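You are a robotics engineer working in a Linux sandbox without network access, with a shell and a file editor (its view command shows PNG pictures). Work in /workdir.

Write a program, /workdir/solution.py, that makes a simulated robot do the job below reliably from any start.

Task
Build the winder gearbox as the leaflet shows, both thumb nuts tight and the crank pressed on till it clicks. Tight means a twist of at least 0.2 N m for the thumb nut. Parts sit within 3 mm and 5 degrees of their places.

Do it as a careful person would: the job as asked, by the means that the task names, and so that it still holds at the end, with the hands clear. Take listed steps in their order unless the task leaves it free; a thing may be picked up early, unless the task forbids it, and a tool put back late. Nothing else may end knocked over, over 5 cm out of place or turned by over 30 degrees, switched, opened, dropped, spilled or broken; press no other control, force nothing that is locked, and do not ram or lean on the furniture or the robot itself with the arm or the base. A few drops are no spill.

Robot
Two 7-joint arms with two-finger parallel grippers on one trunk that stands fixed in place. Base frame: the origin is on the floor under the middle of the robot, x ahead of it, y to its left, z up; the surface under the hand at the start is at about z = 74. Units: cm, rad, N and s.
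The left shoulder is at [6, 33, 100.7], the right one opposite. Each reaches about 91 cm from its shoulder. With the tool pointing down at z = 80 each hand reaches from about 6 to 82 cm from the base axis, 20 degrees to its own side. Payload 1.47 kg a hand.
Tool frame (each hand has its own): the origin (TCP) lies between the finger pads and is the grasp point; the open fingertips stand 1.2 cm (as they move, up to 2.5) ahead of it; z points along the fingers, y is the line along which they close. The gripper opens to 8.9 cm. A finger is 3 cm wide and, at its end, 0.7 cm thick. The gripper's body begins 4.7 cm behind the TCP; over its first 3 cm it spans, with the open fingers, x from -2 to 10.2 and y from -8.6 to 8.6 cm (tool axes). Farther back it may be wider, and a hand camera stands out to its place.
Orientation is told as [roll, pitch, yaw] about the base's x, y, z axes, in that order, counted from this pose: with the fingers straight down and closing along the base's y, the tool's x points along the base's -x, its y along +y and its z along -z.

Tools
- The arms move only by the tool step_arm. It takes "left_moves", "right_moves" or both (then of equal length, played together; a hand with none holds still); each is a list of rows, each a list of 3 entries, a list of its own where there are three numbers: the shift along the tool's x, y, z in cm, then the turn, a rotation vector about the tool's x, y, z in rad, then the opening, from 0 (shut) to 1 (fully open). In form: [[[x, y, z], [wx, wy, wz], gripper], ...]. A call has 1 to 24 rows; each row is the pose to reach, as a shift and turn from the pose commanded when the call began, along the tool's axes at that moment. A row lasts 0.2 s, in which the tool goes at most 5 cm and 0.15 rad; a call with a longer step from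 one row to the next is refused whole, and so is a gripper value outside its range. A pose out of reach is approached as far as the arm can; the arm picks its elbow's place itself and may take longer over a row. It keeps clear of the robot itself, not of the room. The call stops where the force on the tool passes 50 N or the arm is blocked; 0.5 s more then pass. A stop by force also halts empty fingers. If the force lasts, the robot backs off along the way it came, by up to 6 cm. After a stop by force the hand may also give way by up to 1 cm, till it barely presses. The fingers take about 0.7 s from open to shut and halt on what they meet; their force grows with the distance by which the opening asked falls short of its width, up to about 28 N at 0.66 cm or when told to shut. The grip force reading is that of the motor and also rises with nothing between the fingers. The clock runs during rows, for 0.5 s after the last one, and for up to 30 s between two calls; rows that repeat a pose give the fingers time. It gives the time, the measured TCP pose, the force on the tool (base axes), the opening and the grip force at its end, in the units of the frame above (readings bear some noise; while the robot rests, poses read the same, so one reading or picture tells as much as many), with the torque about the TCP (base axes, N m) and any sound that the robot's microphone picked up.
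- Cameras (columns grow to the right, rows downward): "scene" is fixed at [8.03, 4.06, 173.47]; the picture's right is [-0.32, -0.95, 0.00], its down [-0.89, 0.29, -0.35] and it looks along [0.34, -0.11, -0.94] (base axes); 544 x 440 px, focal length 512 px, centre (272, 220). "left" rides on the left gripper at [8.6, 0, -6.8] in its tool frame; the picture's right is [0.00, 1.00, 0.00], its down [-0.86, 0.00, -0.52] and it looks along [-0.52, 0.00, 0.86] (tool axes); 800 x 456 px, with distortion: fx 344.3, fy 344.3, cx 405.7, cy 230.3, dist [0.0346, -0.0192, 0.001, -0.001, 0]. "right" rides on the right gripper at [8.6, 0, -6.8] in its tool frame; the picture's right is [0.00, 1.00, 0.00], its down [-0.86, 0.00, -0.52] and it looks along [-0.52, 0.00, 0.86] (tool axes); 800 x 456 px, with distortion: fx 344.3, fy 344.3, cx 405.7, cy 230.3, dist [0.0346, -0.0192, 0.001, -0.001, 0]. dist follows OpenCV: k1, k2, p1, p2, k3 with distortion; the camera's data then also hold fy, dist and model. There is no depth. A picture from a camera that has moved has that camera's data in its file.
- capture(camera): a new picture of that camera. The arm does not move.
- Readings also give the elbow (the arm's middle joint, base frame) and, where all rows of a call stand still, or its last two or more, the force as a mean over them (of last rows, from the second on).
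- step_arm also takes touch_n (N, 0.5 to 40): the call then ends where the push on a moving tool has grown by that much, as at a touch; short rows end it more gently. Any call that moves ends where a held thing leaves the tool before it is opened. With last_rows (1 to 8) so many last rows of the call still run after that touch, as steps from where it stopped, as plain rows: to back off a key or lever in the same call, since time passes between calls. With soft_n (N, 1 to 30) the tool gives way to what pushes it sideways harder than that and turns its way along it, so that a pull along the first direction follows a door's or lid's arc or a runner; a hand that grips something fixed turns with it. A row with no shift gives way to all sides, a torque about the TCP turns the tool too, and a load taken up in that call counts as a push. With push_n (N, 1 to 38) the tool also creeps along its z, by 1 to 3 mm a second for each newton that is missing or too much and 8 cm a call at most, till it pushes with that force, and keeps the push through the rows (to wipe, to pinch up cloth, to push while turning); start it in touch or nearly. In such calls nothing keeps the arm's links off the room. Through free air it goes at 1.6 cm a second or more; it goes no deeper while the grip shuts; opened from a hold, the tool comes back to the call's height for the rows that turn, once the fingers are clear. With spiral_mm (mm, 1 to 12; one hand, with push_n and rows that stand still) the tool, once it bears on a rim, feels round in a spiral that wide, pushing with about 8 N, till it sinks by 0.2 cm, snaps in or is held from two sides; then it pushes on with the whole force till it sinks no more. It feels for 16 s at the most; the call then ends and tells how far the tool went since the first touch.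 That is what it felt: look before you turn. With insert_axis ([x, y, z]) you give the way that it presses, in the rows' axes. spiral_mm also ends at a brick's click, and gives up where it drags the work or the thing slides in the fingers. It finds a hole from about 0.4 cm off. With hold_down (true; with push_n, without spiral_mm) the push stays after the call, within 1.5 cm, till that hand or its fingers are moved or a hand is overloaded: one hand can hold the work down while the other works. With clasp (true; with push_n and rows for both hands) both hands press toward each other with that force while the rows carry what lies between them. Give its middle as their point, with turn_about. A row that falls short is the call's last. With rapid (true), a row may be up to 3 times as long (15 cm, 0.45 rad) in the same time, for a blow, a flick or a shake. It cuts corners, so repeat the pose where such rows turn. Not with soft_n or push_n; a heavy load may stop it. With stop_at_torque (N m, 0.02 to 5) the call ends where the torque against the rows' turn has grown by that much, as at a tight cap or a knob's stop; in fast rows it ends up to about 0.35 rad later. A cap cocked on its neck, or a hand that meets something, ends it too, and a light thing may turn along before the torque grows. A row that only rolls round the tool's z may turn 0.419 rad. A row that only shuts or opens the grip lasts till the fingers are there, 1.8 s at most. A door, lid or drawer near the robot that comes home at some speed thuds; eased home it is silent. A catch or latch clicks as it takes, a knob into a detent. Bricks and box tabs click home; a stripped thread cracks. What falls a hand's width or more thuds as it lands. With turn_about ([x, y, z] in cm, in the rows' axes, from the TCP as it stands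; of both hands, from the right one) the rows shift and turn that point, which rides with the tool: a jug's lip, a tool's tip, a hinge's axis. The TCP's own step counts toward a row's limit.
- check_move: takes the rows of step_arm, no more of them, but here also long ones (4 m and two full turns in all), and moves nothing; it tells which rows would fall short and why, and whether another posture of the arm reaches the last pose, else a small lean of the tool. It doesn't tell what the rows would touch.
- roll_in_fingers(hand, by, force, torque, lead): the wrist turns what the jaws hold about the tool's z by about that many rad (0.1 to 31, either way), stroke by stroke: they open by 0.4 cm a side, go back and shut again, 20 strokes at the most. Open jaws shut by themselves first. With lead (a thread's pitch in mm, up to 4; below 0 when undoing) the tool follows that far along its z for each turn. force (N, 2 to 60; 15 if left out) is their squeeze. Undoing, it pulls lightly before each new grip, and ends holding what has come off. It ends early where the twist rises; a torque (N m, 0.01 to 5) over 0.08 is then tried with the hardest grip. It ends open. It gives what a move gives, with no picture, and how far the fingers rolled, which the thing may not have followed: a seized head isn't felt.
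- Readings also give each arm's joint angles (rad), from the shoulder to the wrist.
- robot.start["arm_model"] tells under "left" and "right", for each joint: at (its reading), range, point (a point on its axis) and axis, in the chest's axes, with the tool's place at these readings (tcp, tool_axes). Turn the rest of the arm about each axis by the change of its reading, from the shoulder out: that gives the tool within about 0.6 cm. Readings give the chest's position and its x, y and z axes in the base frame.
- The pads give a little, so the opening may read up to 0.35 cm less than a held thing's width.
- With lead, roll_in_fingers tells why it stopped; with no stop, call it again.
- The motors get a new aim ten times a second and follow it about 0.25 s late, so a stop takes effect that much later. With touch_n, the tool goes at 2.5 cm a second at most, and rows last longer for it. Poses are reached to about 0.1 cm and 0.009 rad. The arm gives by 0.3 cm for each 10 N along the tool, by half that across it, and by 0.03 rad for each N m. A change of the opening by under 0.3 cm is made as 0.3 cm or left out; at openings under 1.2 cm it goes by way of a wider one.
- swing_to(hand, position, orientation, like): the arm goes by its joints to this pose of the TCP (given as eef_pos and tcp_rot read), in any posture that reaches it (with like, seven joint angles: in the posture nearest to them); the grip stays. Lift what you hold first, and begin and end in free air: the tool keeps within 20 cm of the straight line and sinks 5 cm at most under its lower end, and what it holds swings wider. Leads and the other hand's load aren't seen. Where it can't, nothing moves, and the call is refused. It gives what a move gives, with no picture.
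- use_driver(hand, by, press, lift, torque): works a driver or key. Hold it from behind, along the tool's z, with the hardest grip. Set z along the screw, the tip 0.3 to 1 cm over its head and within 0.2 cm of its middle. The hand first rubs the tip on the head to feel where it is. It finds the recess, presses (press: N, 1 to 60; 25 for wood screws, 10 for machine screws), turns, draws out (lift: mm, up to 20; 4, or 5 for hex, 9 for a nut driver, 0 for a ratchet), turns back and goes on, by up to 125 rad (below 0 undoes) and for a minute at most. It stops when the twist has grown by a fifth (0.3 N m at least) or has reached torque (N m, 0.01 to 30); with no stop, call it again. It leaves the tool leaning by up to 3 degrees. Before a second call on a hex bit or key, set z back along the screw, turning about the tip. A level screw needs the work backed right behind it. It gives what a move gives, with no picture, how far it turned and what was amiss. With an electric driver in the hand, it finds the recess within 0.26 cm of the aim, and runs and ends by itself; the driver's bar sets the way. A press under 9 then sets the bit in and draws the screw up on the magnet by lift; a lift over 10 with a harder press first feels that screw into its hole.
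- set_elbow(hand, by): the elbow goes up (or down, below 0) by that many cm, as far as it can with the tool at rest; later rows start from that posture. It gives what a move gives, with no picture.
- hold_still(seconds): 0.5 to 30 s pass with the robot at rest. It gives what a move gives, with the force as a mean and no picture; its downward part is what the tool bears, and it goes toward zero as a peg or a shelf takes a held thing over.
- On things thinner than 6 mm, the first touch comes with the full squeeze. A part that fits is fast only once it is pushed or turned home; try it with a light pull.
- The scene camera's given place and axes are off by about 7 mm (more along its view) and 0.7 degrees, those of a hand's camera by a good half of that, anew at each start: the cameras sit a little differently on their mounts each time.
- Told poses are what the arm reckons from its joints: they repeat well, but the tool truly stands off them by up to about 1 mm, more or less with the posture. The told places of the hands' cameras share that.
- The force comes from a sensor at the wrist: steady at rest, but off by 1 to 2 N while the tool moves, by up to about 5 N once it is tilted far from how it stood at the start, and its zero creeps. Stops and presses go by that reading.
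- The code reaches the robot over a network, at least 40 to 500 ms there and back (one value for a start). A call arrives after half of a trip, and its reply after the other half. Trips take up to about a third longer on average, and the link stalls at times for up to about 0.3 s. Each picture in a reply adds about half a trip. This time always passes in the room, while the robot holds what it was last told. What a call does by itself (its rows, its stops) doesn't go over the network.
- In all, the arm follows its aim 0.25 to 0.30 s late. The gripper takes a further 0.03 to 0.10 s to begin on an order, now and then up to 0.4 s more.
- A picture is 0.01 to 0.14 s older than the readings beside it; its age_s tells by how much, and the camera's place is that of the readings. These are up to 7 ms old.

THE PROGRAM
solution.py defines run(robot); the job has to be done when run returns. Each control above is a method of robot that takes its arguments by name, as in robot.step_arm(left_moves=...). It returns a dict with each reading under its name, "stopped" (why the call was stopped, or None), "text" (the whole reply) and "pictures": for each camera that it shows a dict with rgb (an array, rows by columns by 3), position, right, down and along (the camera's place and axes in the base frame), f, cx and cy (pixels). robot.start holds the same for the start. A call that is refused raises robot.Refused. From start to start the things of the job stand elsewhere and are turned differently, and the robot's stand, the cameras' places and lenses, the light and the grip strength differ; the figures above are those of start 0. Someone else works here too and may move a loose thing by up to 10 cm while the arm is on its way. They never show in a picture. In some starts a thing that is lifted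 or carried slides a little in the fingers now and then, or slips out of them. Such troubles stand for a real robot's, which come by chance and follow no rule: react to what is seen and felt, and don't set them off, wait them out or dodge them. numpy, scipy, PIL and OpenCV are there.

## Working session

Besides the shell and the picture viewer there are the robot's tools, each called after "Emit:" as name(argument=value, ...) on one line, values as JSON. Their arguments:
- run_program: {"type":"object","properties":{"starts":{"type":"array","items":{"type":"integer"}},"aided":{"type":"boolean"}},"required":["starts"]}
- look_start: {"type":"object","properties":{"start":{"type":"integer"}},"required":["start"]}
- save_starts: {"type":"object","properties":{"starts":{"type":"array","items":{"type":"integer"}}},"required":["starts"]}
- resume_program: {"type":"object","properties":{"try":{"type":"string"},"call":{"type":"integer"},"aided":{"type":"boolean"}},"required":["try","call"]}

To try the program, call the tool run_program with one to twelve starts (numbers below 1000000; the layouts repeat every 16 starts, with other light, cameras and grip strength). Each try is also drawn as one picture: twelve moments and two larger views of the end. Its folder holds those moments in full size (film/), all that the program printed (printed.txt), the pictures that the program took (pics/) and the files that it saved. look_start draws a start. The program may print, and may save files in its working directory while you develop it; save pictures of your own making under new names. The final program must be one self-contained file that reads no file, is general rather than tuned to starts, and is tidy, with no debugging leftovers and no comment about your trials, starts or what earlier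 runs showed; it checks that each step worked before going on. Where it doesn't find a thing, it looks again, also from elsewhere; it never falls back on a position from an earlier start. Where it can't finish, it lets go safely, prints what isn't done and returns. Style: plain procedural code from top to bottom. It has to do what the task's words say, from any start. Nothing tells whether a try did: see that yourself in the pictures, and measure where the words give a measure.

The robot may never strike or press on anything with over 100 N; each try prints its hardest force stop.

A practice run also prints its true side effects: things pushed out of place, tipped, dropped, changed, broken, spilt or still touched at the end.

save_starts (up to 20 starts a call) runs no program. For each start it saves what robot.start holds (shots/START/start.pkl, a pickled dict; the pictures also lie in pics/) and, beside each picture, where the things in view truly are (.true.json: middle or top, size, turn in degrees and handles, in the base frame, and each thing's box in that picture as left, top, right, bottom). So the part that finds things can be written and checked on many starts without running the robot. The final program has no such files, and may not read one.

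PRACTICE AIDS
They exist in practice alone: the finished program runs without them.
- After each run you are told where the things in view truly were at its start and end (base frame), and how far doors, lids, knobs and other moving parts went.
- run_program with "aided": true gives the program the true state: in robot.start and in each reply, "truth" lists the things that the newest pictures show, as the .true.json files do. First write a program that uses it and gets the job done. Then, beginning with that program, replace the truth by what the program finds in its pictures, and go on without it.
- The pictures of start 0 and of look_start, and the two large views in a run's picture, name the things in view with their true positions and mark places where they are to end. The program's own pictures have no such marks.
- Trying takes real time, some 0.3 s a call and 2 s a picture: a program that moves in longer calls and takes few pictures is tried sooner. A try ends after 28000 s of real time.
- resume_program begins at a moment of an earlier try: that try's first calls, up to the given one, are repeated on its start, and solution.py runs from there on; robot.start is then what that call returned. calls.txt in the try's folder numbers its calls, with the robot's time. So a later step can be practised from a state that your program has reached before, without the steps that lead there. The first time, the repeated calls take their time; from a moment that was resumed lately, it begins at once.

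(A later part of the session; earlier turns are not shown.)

View /workdir/runs/031_start9/film.png

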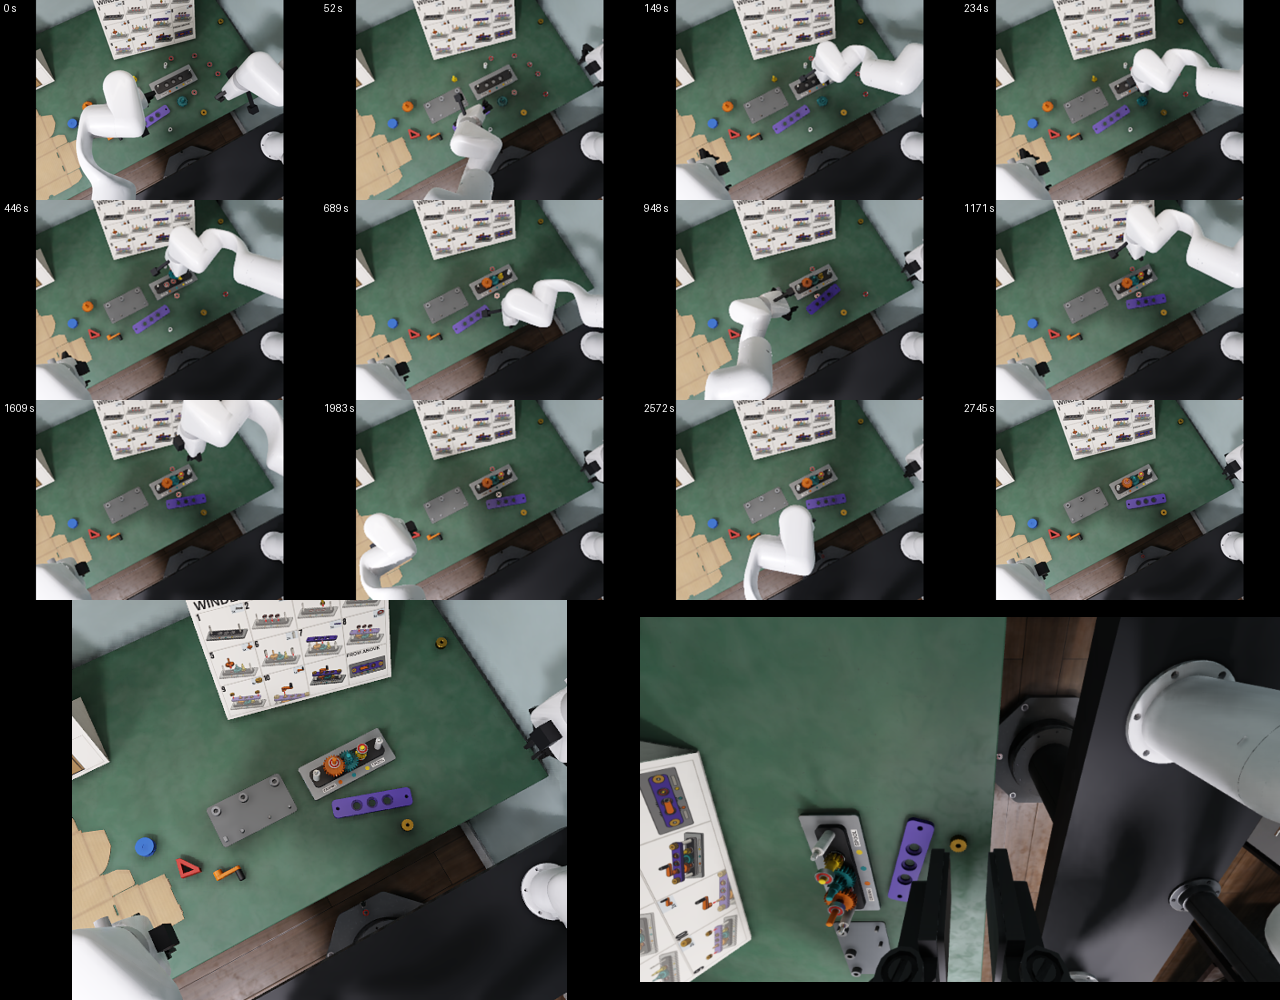

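```bash
cd /workdir; wc -l src/*.py; grep -nE "^>>|DEV DROP|CHECKPOINT" runs/026_start9/log.txt | head -80
```

```text
   96 src/10_geometry.py
  109 src/20_shapes.py
  238 src/30_views.py
  238 src/35_finding.py
   86 src/40_arm.py
   90 src/45_room.py
  201 src/50_moves.py
  216 src/55_survey.py
  411 src/60_fetching.py
  294 src/70_fitting.py
 1979 total
64:CHECKPOINT 0 call 40
79:DEV DROP bearing [ 45.05 -12.74  85.68]
82:>> Trouble: the bearing has slipped out of the fingers.
124:CHECKPOINT 1 call 80
139:DEV DROP bearing [59.83 -9.62 86.42]
142:>> Trouble: the bearing has slipped out of the fingers.
184:CHECKPOINT 2 call 120
199:DEV DROP bearing [48.11 -6.25 86.91]
202:>> Trouble: the bearing has slipped out of the fingers.
244:CHECKPOINT 3 call 160
260:DEV DROP spool pinion [49.93 -7.82 89.81]
263:>> Trouble: the spool pinion has slipped out of the fingers.
311:CHECKPOINT 4 call 203
326:DEV DROP double gear [43.77 -6.28 90.05]
329:>> Trouble: the double gear has slipped out of the fingers.
397:CHECKPOINT 5 call 259
413:DEV DROP crank gear [60.77 29.44 90.14]
416:>> Trouble: the crank gear has slipped out of the fingers.
459:CHECKPOINT 6 call 301
475:DEV DROP spacer [ 50.82 -13.73  89.41]
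478:>> Trouble: the spacer has slipped out of the fingers.
499:>> Trouble: the fingers met 0.0 cm where the spacer has 1.6.
535:CHECKPOINT 7 call 354
542:>> Trouble: the spacer is not where it was.
637:DEV DROP spacer [49.12  1.03 88.99]
640:>> Trouble: the spacer has slipped out of the fingers.
704:CHECKPOINT 8 call 451
727:DEV DROP plate [46.03 -7.27 87.01]
730:>> Trouble: the plate has slipped out of the fingers.
741:>> Trouble: no plate is to be had.
851:CHECKPOINT 9 call 559
869:DEV DROP bearing [46.88 -8.65 86.44]
872:>> Trouble: the bearing has slipped out of the fingers.
915:CHECKPOINT 10 call 603
931:DEV DROP bearing [38.32 -7.98 85.27]
934:>> Trouble: the bearing has slipped out of the fingers.
980:CHECKPOINT 11 call 648
981:>> Trouble: no bearing is to be had.
990:>> Trouble: no bearing is to be had.
999:>> Trouble: no bearing is to be had.
1009:>> Trouble: no bearing is to be had.
1018:>> Trouble: no bearing is to be had.
1027:>> Trouble: no bearing is to be had.
1054:>> Trouble: no bearing is to be had.
1099:>> Trouble: no bearing is to be had.
1177:>> Trouble: the bearing is not where it was.
1255:>> Trouble: the bearing is not where it was.
1514:>> Trouble: no bearing is to be had.
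1775:>> Trouble: no bearing is to be had.
1776:>> Not fitted: bearing, thumb nut, thumb nut, crank.
1778:CHECKPOINT end call 1335
```

```bash
cd /workdir; cat src/70_fitting.py
```

```text
# ---------------------------------------------------------------------------------------------
# Fitting the parts
# ---------------------------------------------------------------------------------------------

SHAFTS = (SEAT_PITCH, 0.0, -SEAT_PITCH)
SHAFT_TOPS = (7.45, 7.45, 9.3)
# The leaflet's steps: the part, its place (along the base and up), and the height at which it first meets others.
STEPS = ([("bearing", x, 1.5, BLOCK_TOP) for x in SHAFTS] + [(gear, x, 1.4, 2.6) for gear, x in zip(GEARS, SHAFTS)]
         + [("spacer", side * STUD_PITCH, BLOCK_TOP, STUD_TOP) for side in (1, -1)] + [("plate", 0.0, 6.0, STUD_TOP)]
         + [("bearing", x, 6.4, top) for x, top in zip(SHAFTS, SHAFT_TOPS)]
         + [("thumb nut", side * STUD_PITCH, 6.9, STUD_TOP) for side in (1, -1)] + [("crank", -SEAT_PITCH, 8.0, 9.3)])
ABOVE_ALL = 10.4
NUT_TORQUE, NUT_LEAD = 0.3, 1.25


def move_base(change):
    state["base"] = change @ state["base"]
    for hand in HANDS:
        state["base by"][hand] = change @ state["base by"][hand]
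    for part in state["parts"]:
        if part["placed"]:
            part["pose"] = change @ part["pose"]


def base_in_view(hand, view, guess):
    """Fits the base from a guess at its pose and notes where it stands. Tells whether it was found."""
    old = state["base by"][hand]
    blockers = [(guess @ inverse(old) @ p["pose"], BULK[p["kind"]]) for p in state["parts"] if p["placed"]]
    if hand in state["held"]:
        blockers.append((view["tool"] @ state["held"][hand]["pose"], BULK[state["held"][hand]["part"]["kind"]]))
    T, share, count = fit_pose([view], "base", guess, (0.2, 0.2, 0, 0, 0, 0.01), (10, 5, 2, 2), blockers=blockers)
    if share > 0.55 and count > 40:
        move_base(T @ inverse(old))
    return share > 0.55 and count > 40


def see_base(hand, view):
    """Measures the base's pose anew; it stands loose and may have slid."""
    if base_in_view(hand, view, state["base by"][hand]):
        return
    for distance in (18, 24):
        for view in look_around(hand, apply(state["base"], [0, DOT_SIDE, BLOCK_TOP]), 2, distance, 6.0):
            if any(base_in_view(hand, view, guess) for guess in base_guesses(view)):
                raise Trouble("the base had to be looked for")
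    raise Trouble("the base is not to be seen")


def bring_over(hand, place, entry):
    """Carries the held part to just above the height at which it enters, lined up by a picture.
    Returns the tool's pose with the part in its place."""
    kind = state["held"][hand]["part"]["kind"]
    goals, postures = fitting_poses(hand, kind, place)
    cameras = (inverse(state["base"]) @ goals @ [8.6, 0, 0, 1])[:, 0]
    k = np.argmin(np.abs(cameras) + 0.1 * np.abs(postures - joints(hand)).max(1))
    aside = -state["base"][:3, 1] * (10.5 if kind == "plate" else 7.0)
    above = shifted(goal_for(hand, state["base by"][hand] @ frame(place), goals[k]), UP * (ABOVE_ALL - place[2]))
    beside = shifted(above, aside)
    travel(hand, beside, follow(hand, follow(hand, postures[k], above)[0], beside)[0][0])
    view = look(hand)
    see_held(hand, view)
    see_base(hand, view)
    goal = goal_for(hand, state["base by"][hand] @ frame(place), goals[k])
    glide(hand, shifted(goal, UP * (ABOVE_ALL - place[2])))
    lower(hand, goal[2, 3] + entry - place[2] + 0.35, 0.45)
    return goal


def held_axis(hand):
    return apply(state["aim"][hand], state["held"][hand]["pose"][:3, 3] if hand in state["held"] else np.zeros(3))


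def wiggle(hand, radius, twist, force):
    """Presses down lightly while the hand goes twice round a small circle and twists to and fro."""
    start, axis = state["aim"][hand], held_axis(hand)
    sizes = np.minimum(np.minimum(np.arange(1, 25) / 4, np.arange(23, -1, -1) / 2), 1)
    play(hand, [shifted(turned(start, turn(UP * twist * size * np.sin(0.4 * k)), axis), radius * size * level(0.62 * k))
                for k, size in enumerate(sizes)], push_n=force)


def work_in(hand, z, slack, twist):
    """Lowers the held part till the TCP is within slack of height z, and works it in where it meets a rim."""
    for radius, force in ((0.14, 3), (0.24, 3), (0.34, 4), (0.15, 6), (None, 7)):
        if lower(hand, z, force=force) < slack:
            return
        if radius:
            wiggle(hand, radius, twist, force + 0.5)
            if tool(hand)[2, 3] - z < slack:
                return
    raise Trouble(f"the {state['held'][hand]['part']['kind']} does not go in")


def hop_in(hand, z, slack):
    """Lowers the held part at its aim and then at places round it, lifting it in between, till the TCP gets within
    slack of height z. A shaft that stands loose would follow a part that slides on it."""
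    aim = state["aim"][hand]
    for by in [0 * UP] + [radius * level(2 * np.pi * k / count) for radius, count in ((0.16, 6), (0.32, 10)) for k in range(count)]:
        if by.any():
            rise(hand, 0.2)
            glide(hand, shifted(aim, by + UP * (state["aim"][hand] - aim)[2, 3]))
        if lower(hand, z, force=2.5) < slack:
            return
    raise Trouble(f"the {state['held'][hand]['part']['kind']} does not go in")


def leave_in_place(hand, place):
    part = let_go(hand, state["base"] @ frame(place))
    part["placed"] = True
    return part


def touch_top(hand, x, top, width):
    """Sets the fingertips, so far apart, on a fitted part. Returns the TCP's height for the part in its place."""
    rise(hand, max(0.0, TABLE_Z + top + 1.2 + fingertip(width) - state["aim"][hand][2, 3]))
    if width != state["asked"][hand]:
        set_fingers(hand, width)
    axes = tool_axes(yaw_and_lean(state["aim"][hand][:3, :3])[0])
    goal = frame(apply(state["base by"][hand], (x, 0, top + fingertip(width))), axes)
    glide(hand, frame(np.append(goal[:2, 3], state["aim"][hand][2, 3]), axes))
    lower(hand, goal[2, 3] + 0.7, 0.45)
    lower(hand, goal[2, 3] - 0.45, force=3)
    return goal[2, 3]


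def feel_top(hand, x, top, width, force=0):
    """Feels a fitted part, pressing it home if it stands high. Returns how much higher it is than it should be."""
    z = touch_top(hand, x, top, width)
    for radius in (0.15, 0.3, 0.45):
        if force and tool(hand)[2, 3] - z > 0.12:
            wiggle(hand, radius, 0, force)
    return tool(hand)[2, 3] - z


def confirm(part, off):
    """A part that is not at its height counts as loose again."""
    if not -0.3 < off < 0.2:
        part.update(placed=False, pose=shifted(part["pose"], UP * max(off, 0)))
        raise Trouble(f"the {part['kind']} is {off:.1f} cm off its height")


def press_bearing(hand, part, place):
    part.update(placed=True, pose=state["base"] @ frame(place))
    confirm(part, feel_top(hand, place[0], place[2] + 0.8, 1.45, 5))


def seat_bearing(hand, goal, place):
    hop_in(hand, goal[2, 3] + 0.3, 0.35)
    press_bearing(hand, leave_in_place(hand, place), place)


def seat_gear(hand, goal, place):
    work_in(hand, goal[2, 3] - 0.3, 0.68, 0.15)
    part = leave_in_place(hand, place)
    confirm(part, feel_top(hand, place[0], place[2] + height_of(part["kind"]), 0))


def seat_spacer(hand, goal, place):
    work_in(hand, goal[2, 3] - 0.3, 0.55, 0)
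    leave_in_place(hand, place)


def seat_plate(hand, goal, place):
    work_in(hand, goal[2, 3] - 0.3, 0.5, 0.012)
    part = leave_in_place(hand, place)
    confirm(part, feel_top(hand, 0.0, place[2] + 0.9, 2.6, 5))


def roll(hand, by):
    """Turns the nut between the fingers, stroke by stroke. Tells whether the twist reached the torque."""
    call("roll_in_fingers", hand, state["aim"][hand], hand=hand, by=by, force=15, torque=NUT_TORQUE, lead=NUT_LEAD * np.sign(by))
    state["aim"][hand], state["asked"][hand] = tool(hand), opening(hand)
    return "rose to the torque" in state["now"]["text"]


def screw_on(hand, goal, place):
    """Starts the held nut on its stud, runs it down and tightens it."""
    if lower(hand, goal[2, 3], 0.06, 2.5) < 0.2:
        held, over = state["held"][hand], frame((0, 0, 1.2), turn([np.pi, 0, 0]))
        held.update(pose=held["pose"] @ over, lays=[over[:3, :3]], sequel="put down")
        raise Trouble("the thumb nut does not take the thread this way up")
    wiggle(hand, 0.1, 0, 3)
    start, axis = state["aim"][hand], held_axis(hand)
    play(hand, [turned(start, turn(-UP * 0.108 * k), axis) for k in range(1, 25)], push_n=4)
    part = leave_in_place(hand, place)
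    width, off = TOP_GRIPS["thumb nut"][0], tool(hand)[2, 3] - goal[2, 3]
    for _ in range(3):
        grip = state["base by"][hand] @ frame(place + UP * (off + 0.2)) @ top_grip("thumb nut", 0)
        glide(hand, frame(np.append(grip[:2, 3], state["aim"][hand][2, 3]), state["aim"][hand][:3, :3]))
        lower(hand, grip[2, 3], 0.3)
        tight = roll(hand, 31) or roll(hand, 31)
        off = feel_top(hand, place[0], place[2] + 1.2, 1.2)
        if tight and abs(off) < 0.2:
            return
        if not -0.3 < off < 0.7:
            break
        rise(hand, 0.5)
        set_fingers(hand, width + PLAY)
    confirm(part, off if abs(off) > 0.3 else 0.3)


def press_on(hand, goal, place):
    """Slides the held crank onto its shaft and presses it till it clicks, at need with the fingertips."""
    work_in(hand, goal[2, 3] + 0.1, 0.35, 0)
    state["heard"] = ""
    lower(hand, goal[2, 3] - 0.8, 0.08, 24)
    rise(hand, max(0.0, tool(hand)[2, 3] - state["aim"][hand][2, 3]))
    part = leave_in_place(hand, place)
    z = touch_top(hand, place[0], place[2] + 1.98, 0)
    for force in (28, 38):
        if not clicked() and tool(hand)[2, 3] - z < 0.6:
            lower(hand, z - 1.5, 0.08, force)
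            z = touch_top(hand, place[0], place[2] + 1.98, 0)
    if not clicked():
        confirm(part, max(tool(hand)[2, 3] - z, 0.2))


def clicked():
    return "snap" in state["heard"] or "click" in state["heard"]


FITTINGS = {"bearing": seat_bearing, "spacer": seat_spacer, "plate": seat_plate, "thumb nut": screw_on, "crank": press_on}


# ---------------------------------------------------------------------------------------------
# The job
# ---------------------------------------------------------------------------------------------

def draw_back():
    """Takes each hand that is low up and out of whatever it is in."""
    for hand in HANDS:
        for _ in range(2):
            try:
                if hand not in state["held"] and tool(hand)[2, 3] < TABLE_Z + ABOVE_ALL and tool(hand)[2, 2] > -0.98:
                    glide(hand, backed(state["aim"][hand], 6), 1.0)
                lowest = apply(state["aim"][hand], np.vstack([gripper_points(opening(hand)), load_of(hand)]))[:, 2].min()
                if lowest < TABLE_Z + ABOVE_ALL - 0.3:
                    rise(hand, TABLE_Z + ABOVE_ALL - lowest)
                break
            except Trouble as trouble:
                print(f"While drawing back: {trouble}.")


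def attempt(action, times):
    """Runs an action till it works; after the last failure its trouble is passed on."""
    for left in reversed(range(times)):
        try:
            return action()
        except Trouble as trouble:
            print(f"Trouble: {trouble}.")
            if left == 0:
                raise
        finally:
            draw_back()


def install(kind, x, z, entry):
    place = np.array([x, 0.0, z])
    fitters = [hand for hand in HANDS if len(fitting_poses(hand, kind, place)[0])]
    if not fitters:
        raise Trouble(f"no hand reaches the place of the {kind}")
    if kind == "bearing" and not state["held"]:
        search(kind)
        for part in loose_parts(kind):
            if np.linalg.norm(apply(inverse(state["base"]), part["pose"][:3, 3]) - place) < 0.6:
                goals, postures = fitting_poses(fitters[0], kind, place)
                park(OTHER[fitters[0]])
                travel(fitters[0], backed(goals[0], 9.0), postures[0])
                return press_bearing(fitters[0], part, place)
    hand = fetch(kind, fitters)
    FITTINGS.get(kind, seat_gear)(hand, bring_over(hand, place, entry), place)


def withdraw(hand):
    if hand in state["held"]:
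        put_down(hand, [])
    park(hand)


def run(robot):
    begin(robot)
    left = list(STEPS)
    try:
        attempt(survey, 3)
        while left:
            attempt(lambda: install(*left[0]), 12)
            left.pop(0)
    except Trouble:
        print("Not fitted: " + ", ".join(step[0] for step in left) + ".")
    else:
        print("The gearbox is built: both thumb nuts are tight and the crank has clicked.")
    for hand in HANDS:
        try:
            attempt(lambda: withdraw(hand), 3)
        except Trouble:
            print(f"The {hand} hand could not be cleared.")
```

```bash
cd /workdir; sed -n 704,851p runs/026_start9/log.txt | cut -c1-230
```

```text
CHECKPOINT 8 call 451
PICK plate [42.676 10.449 74.   ] [0. 0. 1.] -1.463 left fit (0, 0, 0.15) 2.6 -1.46 [-0.  0.  0.]
  #452 822s swin r [32.96, -32.99, 104.05] [-0.004, -0.003, 1.574] F [-0.4, 0.2, 0.2] Mz 0.03 w 2.88    q [-0.22  -0.745  0.154  2.449  0.108  1.429  1.445]
  #453 824s step l [32.98, 40.04, 104.02] [-0.002, 0.0, -1.571] F [0.5, 0.1, 0.0] Mz 0.0 w 5.68    q [-0.271 -0.695  0.012  2.428  0.007  1.41   1.307]
  #454 826s swin l [42.67, 10.57, 87.55] [0.002, 0.004, -1.464] F [0.5, 0.1, 0.1] Mz 0.0 w 5.68    q [ 0.492 -0.005  0.059  2.33  -0.005  0.817  2.232]
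  view 100 left
   at [42.665 10.504 74.   ] [0. 0. 1.] -1.465
  #456 829s step l [42.63, 10.57, 78.77] [0.002, 0.004, -1.464] F [0.5, -0.2, 0.2] Mz -0.01 w 5.68    q [ 0.49   0.192  0.058  2.395 -0.028  0.557  2.248]
  view 101 left
   at [42.62  10.478 74.   ] [ 0. -0.  1.] -1.466
  #458 831s step l [42.61, 10.46, 77.78] [0.002, 0.004, -1.464] F [0.6, -0.1, 0.1] Mz 0.0 w 5.68    q [ 0.494  0.22   0.058  2.395 -0.031  0.529  2.253]
  #459 833s step l [42.63, 10.46, 76.53] [0.002, 0.004, -1.464] F [0.6, -0.1, 0.0] Mz 0.0 w 5.68 {'touch_n': 3.5}   q [ 0.496  0.255  0.054  2.396 -0.035  0.492  2.257]
  #460 834s step l [42.64, 10.46, 76.57] [0.002, 0.004, -1.464] F [0.8, -0.1, 0.1] Mz 0.0 w 4.4    q [ 0.496  0.253  0.054  2.396 -0.037  0.492  2.258]
  #461 836s step l [42.58, 10.51, 85.08] [0.002, 0.004, -1.464] F [0.5, 0.0, -0.7] Mz 0.0 w 4.4    q [ 0.49   0.042  0.063  2.358 -0.01   0.744  2.239]
FIT plate [0. 0. 6.] left
  #462 838s swin l [43.17, -7.29, 86.99] [-0.003, 0.002, -1.564] F [0.7, 0.2, -0.6] Mz 0.0 w 4.4    q [ 0.799  0.363  0.028  1.857 -0.01   0.925  2.409]
  view 102 left
   held was [0.005 0.    2.541] [ 0.002  0.    -1.   ] 3.142 tool-aim [ 0.033 -0.021  0.004]
     fit plate 0.82 [-0.014 -0.003  2.541] [ 0.003 -0.    -1.   ] -3.141
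     fit plate 0.88 [-0.04  -0.007  2.575] [ 0.007 -0.    -1.   ] 3.141
   held now [-0.014 -0.003  2.541] [ 0.003 -0.    -1.   ] -3.141
   base moves [ 0.026 -0.068] -0.0008
  #464 840s step l [46.03, -7.27, 87.01] [-0.003, 0.002, -1.564] F [0.2, -0.3, -0.2] Mz 0.0 w 4.4    q [ 0.773  0.426  0.017  1.763 -0.007  0.956  2.37 ]
DEV DROP plate [46.03 -7.27 87.01]
  #465 841s step l [49.24, -7.2, 86.9] [-0.003, 0.002, -1.562] F [0.4, 0.1, 0.1] Mz 0.0 w 5.44   heard: thud q [ 0.744  0.499  0.005  1.651 -0.002  0.995  2.328]
  #466 843s step l [49.24, -7.2, 86.91] [-0.003, 0.002, -1.562] F [0.4, 0.3, 0.2] Mz 0.0 w 0.0    q [ 0.744  0.499  0.005  1.651 -0.002  0.995  2.33 ]
>> Trouble: the plate has slipped out of the fingers.
SEARCH ['plate']
  #467 846s swin l [32.96, 40.01, 104.0] [0.0, 0.0, -1.567] F [0.7, 0.1, 0.1] Mz 0.0 w 0.0    q [-0.264 -0.698  0.007  2.429  0.005  1.408  1.312]
  #468 848s swin r [52.75, -10.33, 107.32] [0.01, 0.005, 1.572] F [-0.5, 0.4, 0.3] Mz 0.02 w 2.88    q [ 0.36   0.154  0.101  1.548 -0.017  1.452  2.032]
  #469 849s swin r [49.22, -7.1, 93.0] [0.001, 0.0, 1.572] F [-0.4, 0.1, 0.4] Mz 0.03 w 2.88    q [ 1.077  0.175 -0.567  1.969  0.11   1.03   2.028]
  view 103 right
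  #471 853s swin r [36.66, -14.68, 93.24] [-0.368, 0.548, 3.037] F [-0.6, -0.2, 0.3] Mz 0.01 w 2.88    q [ 0.171 -0.778  0.585  2.976  0.997  0.321 -0.131]
  view 104 right
  #473 856s swin r [49.24, -7.21, 92.99] [-0.002, 0.0, -1.566] F [-0.4, 0.2, 0.4] Mz 0.02 w 2.88    q [ 1.056  0.171 -0.546  1.97   0.106  1.028 -1.115]
  view 105 right
   candidates plate [103, 104, 105] [(0.61, 46.7, -7.7, 74.4, 1.0), (0.55, 46.9, -8.6, 75.5, 0.96)]
>> Trouble: no plate is to be had.
SEARCH ['plate']
  #475 859s swin r [46.74, -7.67, 93.0] [0.0, 0.005, -1.569] F [-0.4, 0.0, 0.3] Mz 0.02 w 2.88    q [ 1.419  0.108 -0.888  2.068  0.105  1.004 -1.096]
  view 106 right
  #477 861s swin r [49.42, -22.13, 93.29] [-0.64, -0.115, -3.109] F [-0.2, -0.2, 0.3] Mz 0.01 w 2.88    q [ 0.857  0.115 -0.932  2.131  0.761  1.255 -0.438]
  view 107 right
  #479 865s swin r [46.71, -7.7, 93.02] [-0.004, 0.002, 1.573] F [-0.5, -0.2, 0.2] Mz 0.03 w 2.88    q [ 1.534  0.124 -1.007  2.07   0.12   1.005  2.037]
  view 108 right
   candidates plate [106, 107, 108] [(0.47, 46.8, -9.3, 74.4, 1.0), (0.42, 46.9, -8.8, 75.4, 0.99)]
  #481 870s swin r [52.82, -10.42, 107.38] [0.007, 0.002, 2.136] F [-0.8, -0.2, 0.3] Mz 0.03 w 2.88    q [ 0.45   0.15   0.002  1.552 -0.002  1.447  1.457]
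  #482 872s swin r [32.98, -32.98, 103.97] [-0.002, -0.003, 1.569] F [-0.5, -0.2, 0.2] Mz 0.03 w 2.88    q [-0.22  -0.742  0.154  2.447  0.108  1.429  1.45 ]
  #483 874s swin l [53.54, 7.87, 96.45] [-0.606, 0.246, -0.078] F [0.0, -0.3, 0.0] Mz -0.02 w 0.0    q [ 1.04   0.487 -1.004  1.719  1.     1.536  2.936]
  view 109 left
  #485 877s swin l [46.66, -7.74, 97.07] [0.002, 0.005, -1.574] F [0.7, -0.1, -0.1] Mz 0.0 w 0.0    q [ 0.794  0.36  -0.007  1.564 -0.002  1.222  2.354]
  view 110 left
  #487 880s swin l [46.74, -7.72, 97.04] [-0.004, 0.004, -3.141] F [0.6, -0.3, 0.0] Mz 0.0 w 0.0    q [ 0.771  0.358  0.019  1.566 -0.012  1.218  0.794]
  #488 883s swin l [46.68, -7.71, 97.04] [0.0, 0.0, 1.571] F [0.8, 0.0, 0.0] Mz 0.0 w 0.0    q [ 0.73   0.358  0.068  1.569 -0.026  1.216 -0.768]
  view 111 left
   candidates plate [106, 107, 108, 109, 110, 111] [(0.53, 46.8, -9.2, 74.4, 1.0), (0.42, 46.9, -8.7, 75.5, 0.99)]
  #490 888s swin l [33.0, 39.98, 104.03] [-0.002, -0.003, -1.571] F [0.7, -0.1, 0.1] Mz -0.01 w 0.0    q [-0.253 -0.693 -0.002  2.426  0.002  1.412  1.316]
  #491 890s swin r [52.78, -10.39, 107.35] [0.01, 0.005, 1.564] F [-0.7, -0.1, 0.0] Mz 0.03 w 2.88    q [ 0.438  0.154  0.012  1.546 -0.002  1.454  2.03 ]
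  #492 892s swin r [46.69, -7.76, 87.02] [0.0, -0.002, 1.571] F [-0.7, -0.5, 0.2] Mz 0.03 w 2.88    q [ 1.08   0.178 -0.541  2.15   0.124  0.841  2.033]
  view 112 right
  #494 896s swin r [48.72, -18.54, 88.5] [-0.641, -0.112, -3.107] F [-0.5, 0.0, 0.0] Mz -0.02 w 2.88    q [ 0.656  0.152 -0.625  2.211  0.841  1.105 -0.475]
  view 113 right
  #496 899s swin r [46.7, -7.7, 86.98] [-0.005, -0.002, -1.571] F [-0.6, -0.3, 0.2] Mz 0.02 w 2.88    q [ 1.122  0.188 -0.583  2.143  0.14   0.85  -1.117]
  view 114 right
   candidates plate [106, 107, 108, 109, 110, 111, 112, 113, 114] [(0.58, 46.9, -4.1, 75.5, 0.99), (0.52, 46.8, -9.3, 74.4, 1.0), (0.51, 46.9, -4.1, 75.6, 0.99)]
  #498 906s swin r [47.99, -33.0, 104.02] [-0.002, -0.004, 1.571] F [-0.5, -0.2, 0.1] Mz 0.03 w 2.88    q [-0.475 -0.222  0.426  2.044  0.099  1.302  1.485]
  view 115 right
  #500 910s swin r [41.91, -20.66, 104.37] [-0.002, 0.0, -2.401] F [-0.5, -0.1, 0.2] Mz 0.03 w 2.88    q [-0.201 -0.379  0.447  2.155  0.166  1.335 -0.562]
  #501 913s swin r [32.98, -12.01, 103.97] [0.002, -0.003, -0.097] F [-0.6, -0.1, 0.3] Mz 0.03 w 2.88    q [ 0.08  -0.538  0.459  2.274  0.234  1.358 -2.613]
  view 116 right
  #503 916s swin r [35.04, -15.0, 104.0] [-0.002, -0.003, -1.575] F [-0.6, -0.1, -0.1] Mz 0.03 w 2.88    q [-0.068 -0.543  0.492  2.267  0.25   1.372 -1.257]
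  view 117 right
  #505 919s swin r [57.9, -15.04, 103.94] [-0.001, 0.002, -1.571] F [-0.4, -0.1, 0.1] Mz 0.03 w 2.88    q [ 0.628  0.26  -0.351  1.524  0.093  1.377 -1.3  ]
  view 118 right
  #507 924s swin r [32.97, -33.03, 103.99] [-0.002, -0.003, 1.569] F [-0.5, 0.0, 0.2] Mz 0.03 w 2.88    q [-0.215 -0.744  0.148  2.449  0.105  1.429  1.454]
  #508 926s swin l [42.04, 42.05, 104.06] [-0.004, -0.003, -1.574] F [0.5, 0.0, 0.5] Mz -0.01 w 0.0    q [-0.255 -0.361  0.005  2.189  0.005  1.318  1.318]
  view 119 left
  #510 929s swin l [61.9, 30.11, 103.96] [0.0, 0.002, -1.573] F [0.3, -0.1, 0.3] Mz 0.0 w 0.0    q [ 0.047  0.286  0.005  1.47  -0.003  1.388  1.623]
  view 120 left
  #512 934s swin l [48.42, 17.32, 106.09] [-0.004, 0.0, 2.405] F [0.2, 0.2, 0.4] Mz 0.0 w 0.0    q [ 0.316 -0.094  0.038  1.876  0.     1.358 -0.382]
  #513 937s swin l [33.03, 12.03, 103.98] [-0.002, 0.0, 0.098] F [0.6, 0.2, 0.4] Mz 0.0 w 0.0    q [ 0.684 -0.468 -0.019  2.278 -0.009  1.33  -2.375]
  view 121 left
  #515 940s swin l [42.05, 8.04, 103.99] [0.002, -0.002, 1.576] F [0.4, 0.1, 0.3] Mz 0.0 w 0.0    q [ 0.569 -0.136  0.035  1.979  0.003  1.3   -0.963]
  view 122 left
   candidates plate [115, 116, 117, 118, 119, 120, 121, 122] [(0.66, 46.9, -7.7, 75.1, 1.0), (0.53, 47.8, -7.8, 74.4, 1.0), (0.36, 45.1, -8.6, 79.0, 0.86)]
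PICK plate [46.936 -7.368 74.697] [ 0.042 -0.08   0.996] 1.573 left put down (7, 0, 0.15) 24.4 1.59 [-0.72  0.03  0.  ]
  #517 944s step l [42.03, 8.05, 104.0] [0.0, -0.002, 1.574] F [0.3, -0.1, 0.3] Mz 0.0 w 5.73    q [ 0.569 -0.138  0.035  1.981  0.003  1.3   -0.965]
  #518 946s swin l [47.35, 8.34, 86.51] [0.058, 0.723, 1.612] F [0.1, 0.1, 0.4] Mz -0.01 w 5.73    q [ 0.419  0.141 -0.12   2.306  1.086  0.833 -2.072]
  view 123 left
   at [46.819 -7.331 74.753] [-0.003 -0.092  0.996] 1.566
  #520 948s step l [46.91, 3.08, 80.72] [0.0, 0.707, 1.571] F [-0.2, 0.3, 0.5] Mz 0.02 w 5.73    q [ 0.483  0.307 -0.023  2.262  1.295  0.656 -2.217]
  view 124 left
   at [46.808 -7.395 74.697] [-0.004 -0.081  0.997] 1.568
  #522 950s step l [46.78, 2.37, 79.78] [-0.005, 0.719, 1.567] F [-0.2, 0.0, 0.0] Mz 0.02 w 5.73    q [ 0.483  0.337 -0.007  2.251  1.346  0.644 -2.262]
  #523 952s step l [46.87, 0.98, 78.32] [-0.005, 0.719, 1.567] F [0.0, 0.1, -0.1] Mz 0.01 w 5.73 {'touch_n': 3.5}   q [ 0.494  0.393  0.014  2.218  1.391  0.618 -2.288]
  #524 954s step l [46.88, 1.01, 78.29] [-0.005, 0.721, 1.567] F [0.2, -0.1, 0.7] Mz -0.03 w 4.4    q [ 0.494  0.393  0.014  2.218  1.393  0.62  -2.292]
  #525 956s step l [46.84, 1.03, 86.86] [-0.005, 0.717, 1.567] F [0.4, 0.1, -0.4] Mz -0.05 w 4.4    q [ 0.506  0.176 -0.012  2.258  1.164  0.682 -2.016]
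PUT DOWN
  #526 960s swin l [35.01, 7.51, 94.42] [-0.152, 0.091, 2.176] F [0.5, -0.1, -0.2] Mz 0.0 w 4.4    q [ 0.744 -0.339  0.038  2.485 -0.155  0.883 -0.086]
  #527 963s swin l [20.61, 5.31, 84.48] [-0.005, 0.8, 2.616] F [0.4, 0.2, -0.8] Mz -0.03 w 4.4    q [ 1.129 -0.511  0.126  3.044 -1.642  0.445  2.236]
  #528 965s step l [27.6, 1.38, 79.85] [-0.005, 0.798, 2.616] F [0.8, 0.4, -0.7] Mz -0.08 w 4.4    q [ 1.051 -0.03   0.023  2.756 -2.201  0.487  2.665]
  view 125 left
   held was [3.97  0.    8.242] [ 0.718 -0.    -0.696] -3.142 tool-aim [ 0.112  0.1   -0.086]
     fit plate 0.73 [4.099 0.098 8.244] [ 0.718 -0.    -0.696] -3.135
     fit plate 0.88 [4.057 0.09  8.356] [ 0.712 -0.    -0.702] -3.132
   held now [4.057 0.09  8.356] [ 0.712 -0.    -0.702] -3.132
  #530 967s step l [27.37, 1.45, 78.98] [-0.002, 0.796, 2.62] F [0.5, 0.1, -0.7] Mz -0.04 w 4.4    q [ 1.056  0.002  0.03   2.754 -2.227  0.504  2.709]
  #531 968s step l [27.35, 1.4, 77.48] [-0.002, 0.794, 2.62] F [0.3, 0.3, -0.8] Mz -0.04 w 4.4 {'touch_n': 3}   q [ 1.059  0.065  0.04   2.74  -2.271  0.541  2.775]
  #532 971s step l [27.39, 1.45, 76.98] [-0.003, 0.796, 2.619] F [0.4, -0.1, 0.2] Mz -0.02 w 4.4 {'touch_n': 2} stopped in row 10 (left hand): the force on the tool changed by as much as was asked  q [ 1.058  0.087  0.044  2.735 -
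  #533 972s step l [27.4, 1.45, 76.98] [-0.003, 0.796, 2.619] F [0.3, 0.0, -0.2] Mz -0.01 w 5.76    q [ 1.058  0.087  0.044  2.735 -2.29   0.553  2.798]
  #534 974s step l [25.83, 2.33, 78.63] [-0.003, 0.796, 2.618] F [0.5, 0.0, -0.1] Mz -0.03 w 5.76    q [ 1.07  -0.024  0.059  2.801 -2.199  0.529  2.723]
  #535 976s step l [20.57, 5.34, 84.62] [-0.005, 0.798, 2.618] F [0.5, -0.2, -0.2] Mz -0.01 w 5.76    q [ 1.105 -0.524  0.148  3.047 -1.62   0.431  2.217]
PICK plate [35. -3. 74.] [0. 0. 1.] 2.618 right fit (0, 0, 0.15) 2.4 2.62 [0. 0. 0.]
  #536 979s swin l [32.99, 40.0, 104.02] [-0.002, 0.003, -1.571] F [-0.1, -0.2, 0.0] Mz 0.0 w 5.76    q [-0.265 -0.695  0.01   2.428  0.003  1.41   1.312]
  #537 980s step r [33.02, -32.98, 104.01] [-0.002, -0.003, 1.569] F [-0.5, -0.5, 0.1] Mz 0.02 w 5.68    q [-0.215 -0.74   0.15   2.447  0.106  1.429  1.454]
  #538 982s swin r [38.88, -17.26, 101.22] [-0.012, -0.094, 2.108] F [-0.5, -0.7, 0.1] Mz 0.01 w 5.68    q [-0.257 -0.454  0.543  2.278  0.337  1.293  1.175]
  #539 984s swin r [35.0, -2.96, 87.52] [0.0, 0.004, 2.613] F [-0.6, -0.3, 0.2] Mz 0.02 w 5.68    q [ 1.166 -0.045 -0.361  2.374 -0.026  0.81   1.353]
  view 126 right
   at [35.113 -2.946 74.   ] [ 0. -0.  1.] 2.612
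  #541 986s step r [35.13, -3.03, 78.77] [0.002, 0.002, 2.611] F [-0.6, -0.3, 0.1] Mz 0.01 w 5.68    q [ 1.237  0.178 -0.428  2.436  0.138  0.548  1.23 ]
  view 127 right
   at [35.093 -2.948 74.   ] [ 0. -0.  1.] 2.611
  #543 988s step r [35.11, -2.96, 77.75] [0.0, 0.002, 2.613] F [-0.6, -0.6, 0.1] Mz 0.03 w 5.68    q [ 1.23   0.208 -0.414  2.438  0.164  0.518  1.211]
  #544 990s step r [35.12, -2.98, 76.51] [0.0, 0.002, 2.613] F [-0.6, -0.7, 0.1] Mz 0.02 w 5.68 {'touch_n': 3.5}   q [ 1.216  0.244 -0.394  2.44   0.197  0.483  1.187]
  #545 992s step r [35.11, -2.97, 76.54] [-0.002, 0.002, 2.613] F [-0.5, -0.6, 0.0] Mz 0.01 w 4.4    q [ 1.216  0.243 -0.394  2.44   0.197  0.483  1.187]
  #546 994s step r [35.06, -3.0, 85.11] [-0.002, 0.002, 2.613] F [-0.6, -0.6, -0.6] Mz 0.04 w 4.4    q [ 1.239  0.005 -0.436  2.402  0.     0.733  1.33 ]
FIT plate [0. 0. 6.] right
  #547 996s swin r [43.26, -7.42, 86.94] [0.0, 0.003, 1.576] F [-0.8, -0.4, -0.5] Mz 0.02 w 4.4    q [ 0.899  0.077 -0.3    2.253  0.028  0.815  2.147]
  view 128 right
   held was [-0.016  0.     2.526] [ 0.001  0.    -1.   ] -3.142 tool-aim [ 0.12  -0.023  0.012]
     fit plate 0.8 [-0.08   0.064  2.526] [ 0.002  0.    -1.   ] -3.141
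     fit plate 0.8 [-0.098  0.065  2.542] [ 0.005 -0.    -1.   ] -3.141
   held now [-0.08   0.064  2.526] [ 0.002  0.    -1.   ] -3.141
   base moves [-0.005  0.056] -0.0003
  #549 998s step r [53.76, -7.24, 86.96] [0.0, 0.002, 1.579] F [-0.4, -0.5, -0.5] Mz 0.03 w 4.4    q [ 0.726  0.356 -0.255  1.883  0.108  0.916  1.983]
  #550 1000s step r [53.74, -7.28, 84.39] [0.0, 0.003, 1.579] F [-0.7, -0.6, -0.6] Mz 0.02 w 4.4 {'touch_n': 4}   q [ 0.721  0.394 -0.248  1.908  0.122  0.855  1.974]
   goal [53.732 -7.285 82.526]
  #551 1002s step r [53.82, -7.25, 84.07] [0.0, 0.002, 1.579] F [-0.4, -0.5, -0.3] Mz 0.02 w 4.4 {'touch_n': 3} stopped in row 6 (right hand): the force on the tool changed by as much as was asked  q [ 0.719  0.401 -0.246  1.908  
  #552 1008s step r [53.65, -7.27, 82.64] [0.007, 0.002, 1.579] F [-3.3, 0.3, 0.5] Mz -0.02 w 4.4 {'push_n': 3.5}   q [ 0.714  0.424 -0.239  1.918  0.136  0.82   1.963]
  #553 1009s step r [53.72, -7.32, 82.62] [-0.002, 0.005, 1.58] F [-0.8, -0.4, 0.1] Mz 0.03 w 5.73    q [ 0.717  0.424 -0.243  1.922  0.127  0.813  1.97 ]
  #554 1010s step r [53.71, -7.27, 84.49] [-0.002, 0.005, 1.58] F [-0.6, -0.5, 0.3] Mz 0.03 w 5.73    q [ 0.723  0.393 -0.248  1.908  0.117  0.859  1.979]
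  #555 1011s step r [53.76, -7.29, 84.54] [-0.002, 0.005, 1.58] F [-0.6, -0.5, 0.1] Mz 0.03 w 2.59    q [ 0.721  0.393 -0.248  1.906  0.117  0.859  1.979]
  #556 1012s step r [53.65, -7.23, 84.53] [-0.002, 0.005, 1.58] F [-0.5, -0.5, 0.2] Mz 0.02 w 2.59    q [ 0.723  0.391 -0.248  1.908  0.117  0.859  1.981]
  #557 1014s step r [53.7, -7.2, 84.07] [-0.002, 0.005, 1.58] F [-0.6, -0.5, 0.1] Mz 0.03 w 2.59 {'touch_n': 4}   q [ 0.721  0.4   -0.246  1.909  0.119  0.848  1.977]
  #558 1016s step r [53.65, -7.19, 83.38] [0.0, 0.005, 1.58] F [-0.7, -0.7, 0.7] Mz 0.03 w 2.59 {'touch_n': 3} stopped in row 9 (right hand): the force on the tool changed by as much as was asked  q [ 0.721  0.412 -0.243  1.915  0
   TOP off -0.018
  #559 1017s step r [53.66, -7.22, 86.86] [-0.003, -0.002, 1.58] F [-0.6, -0.5, 0.0] Mz 0.02 w 2.59    q [ 0.724  0.353 -0.25   1.894  0.108  0.906  1.984]
CHECKPOINT 9 call 559
```

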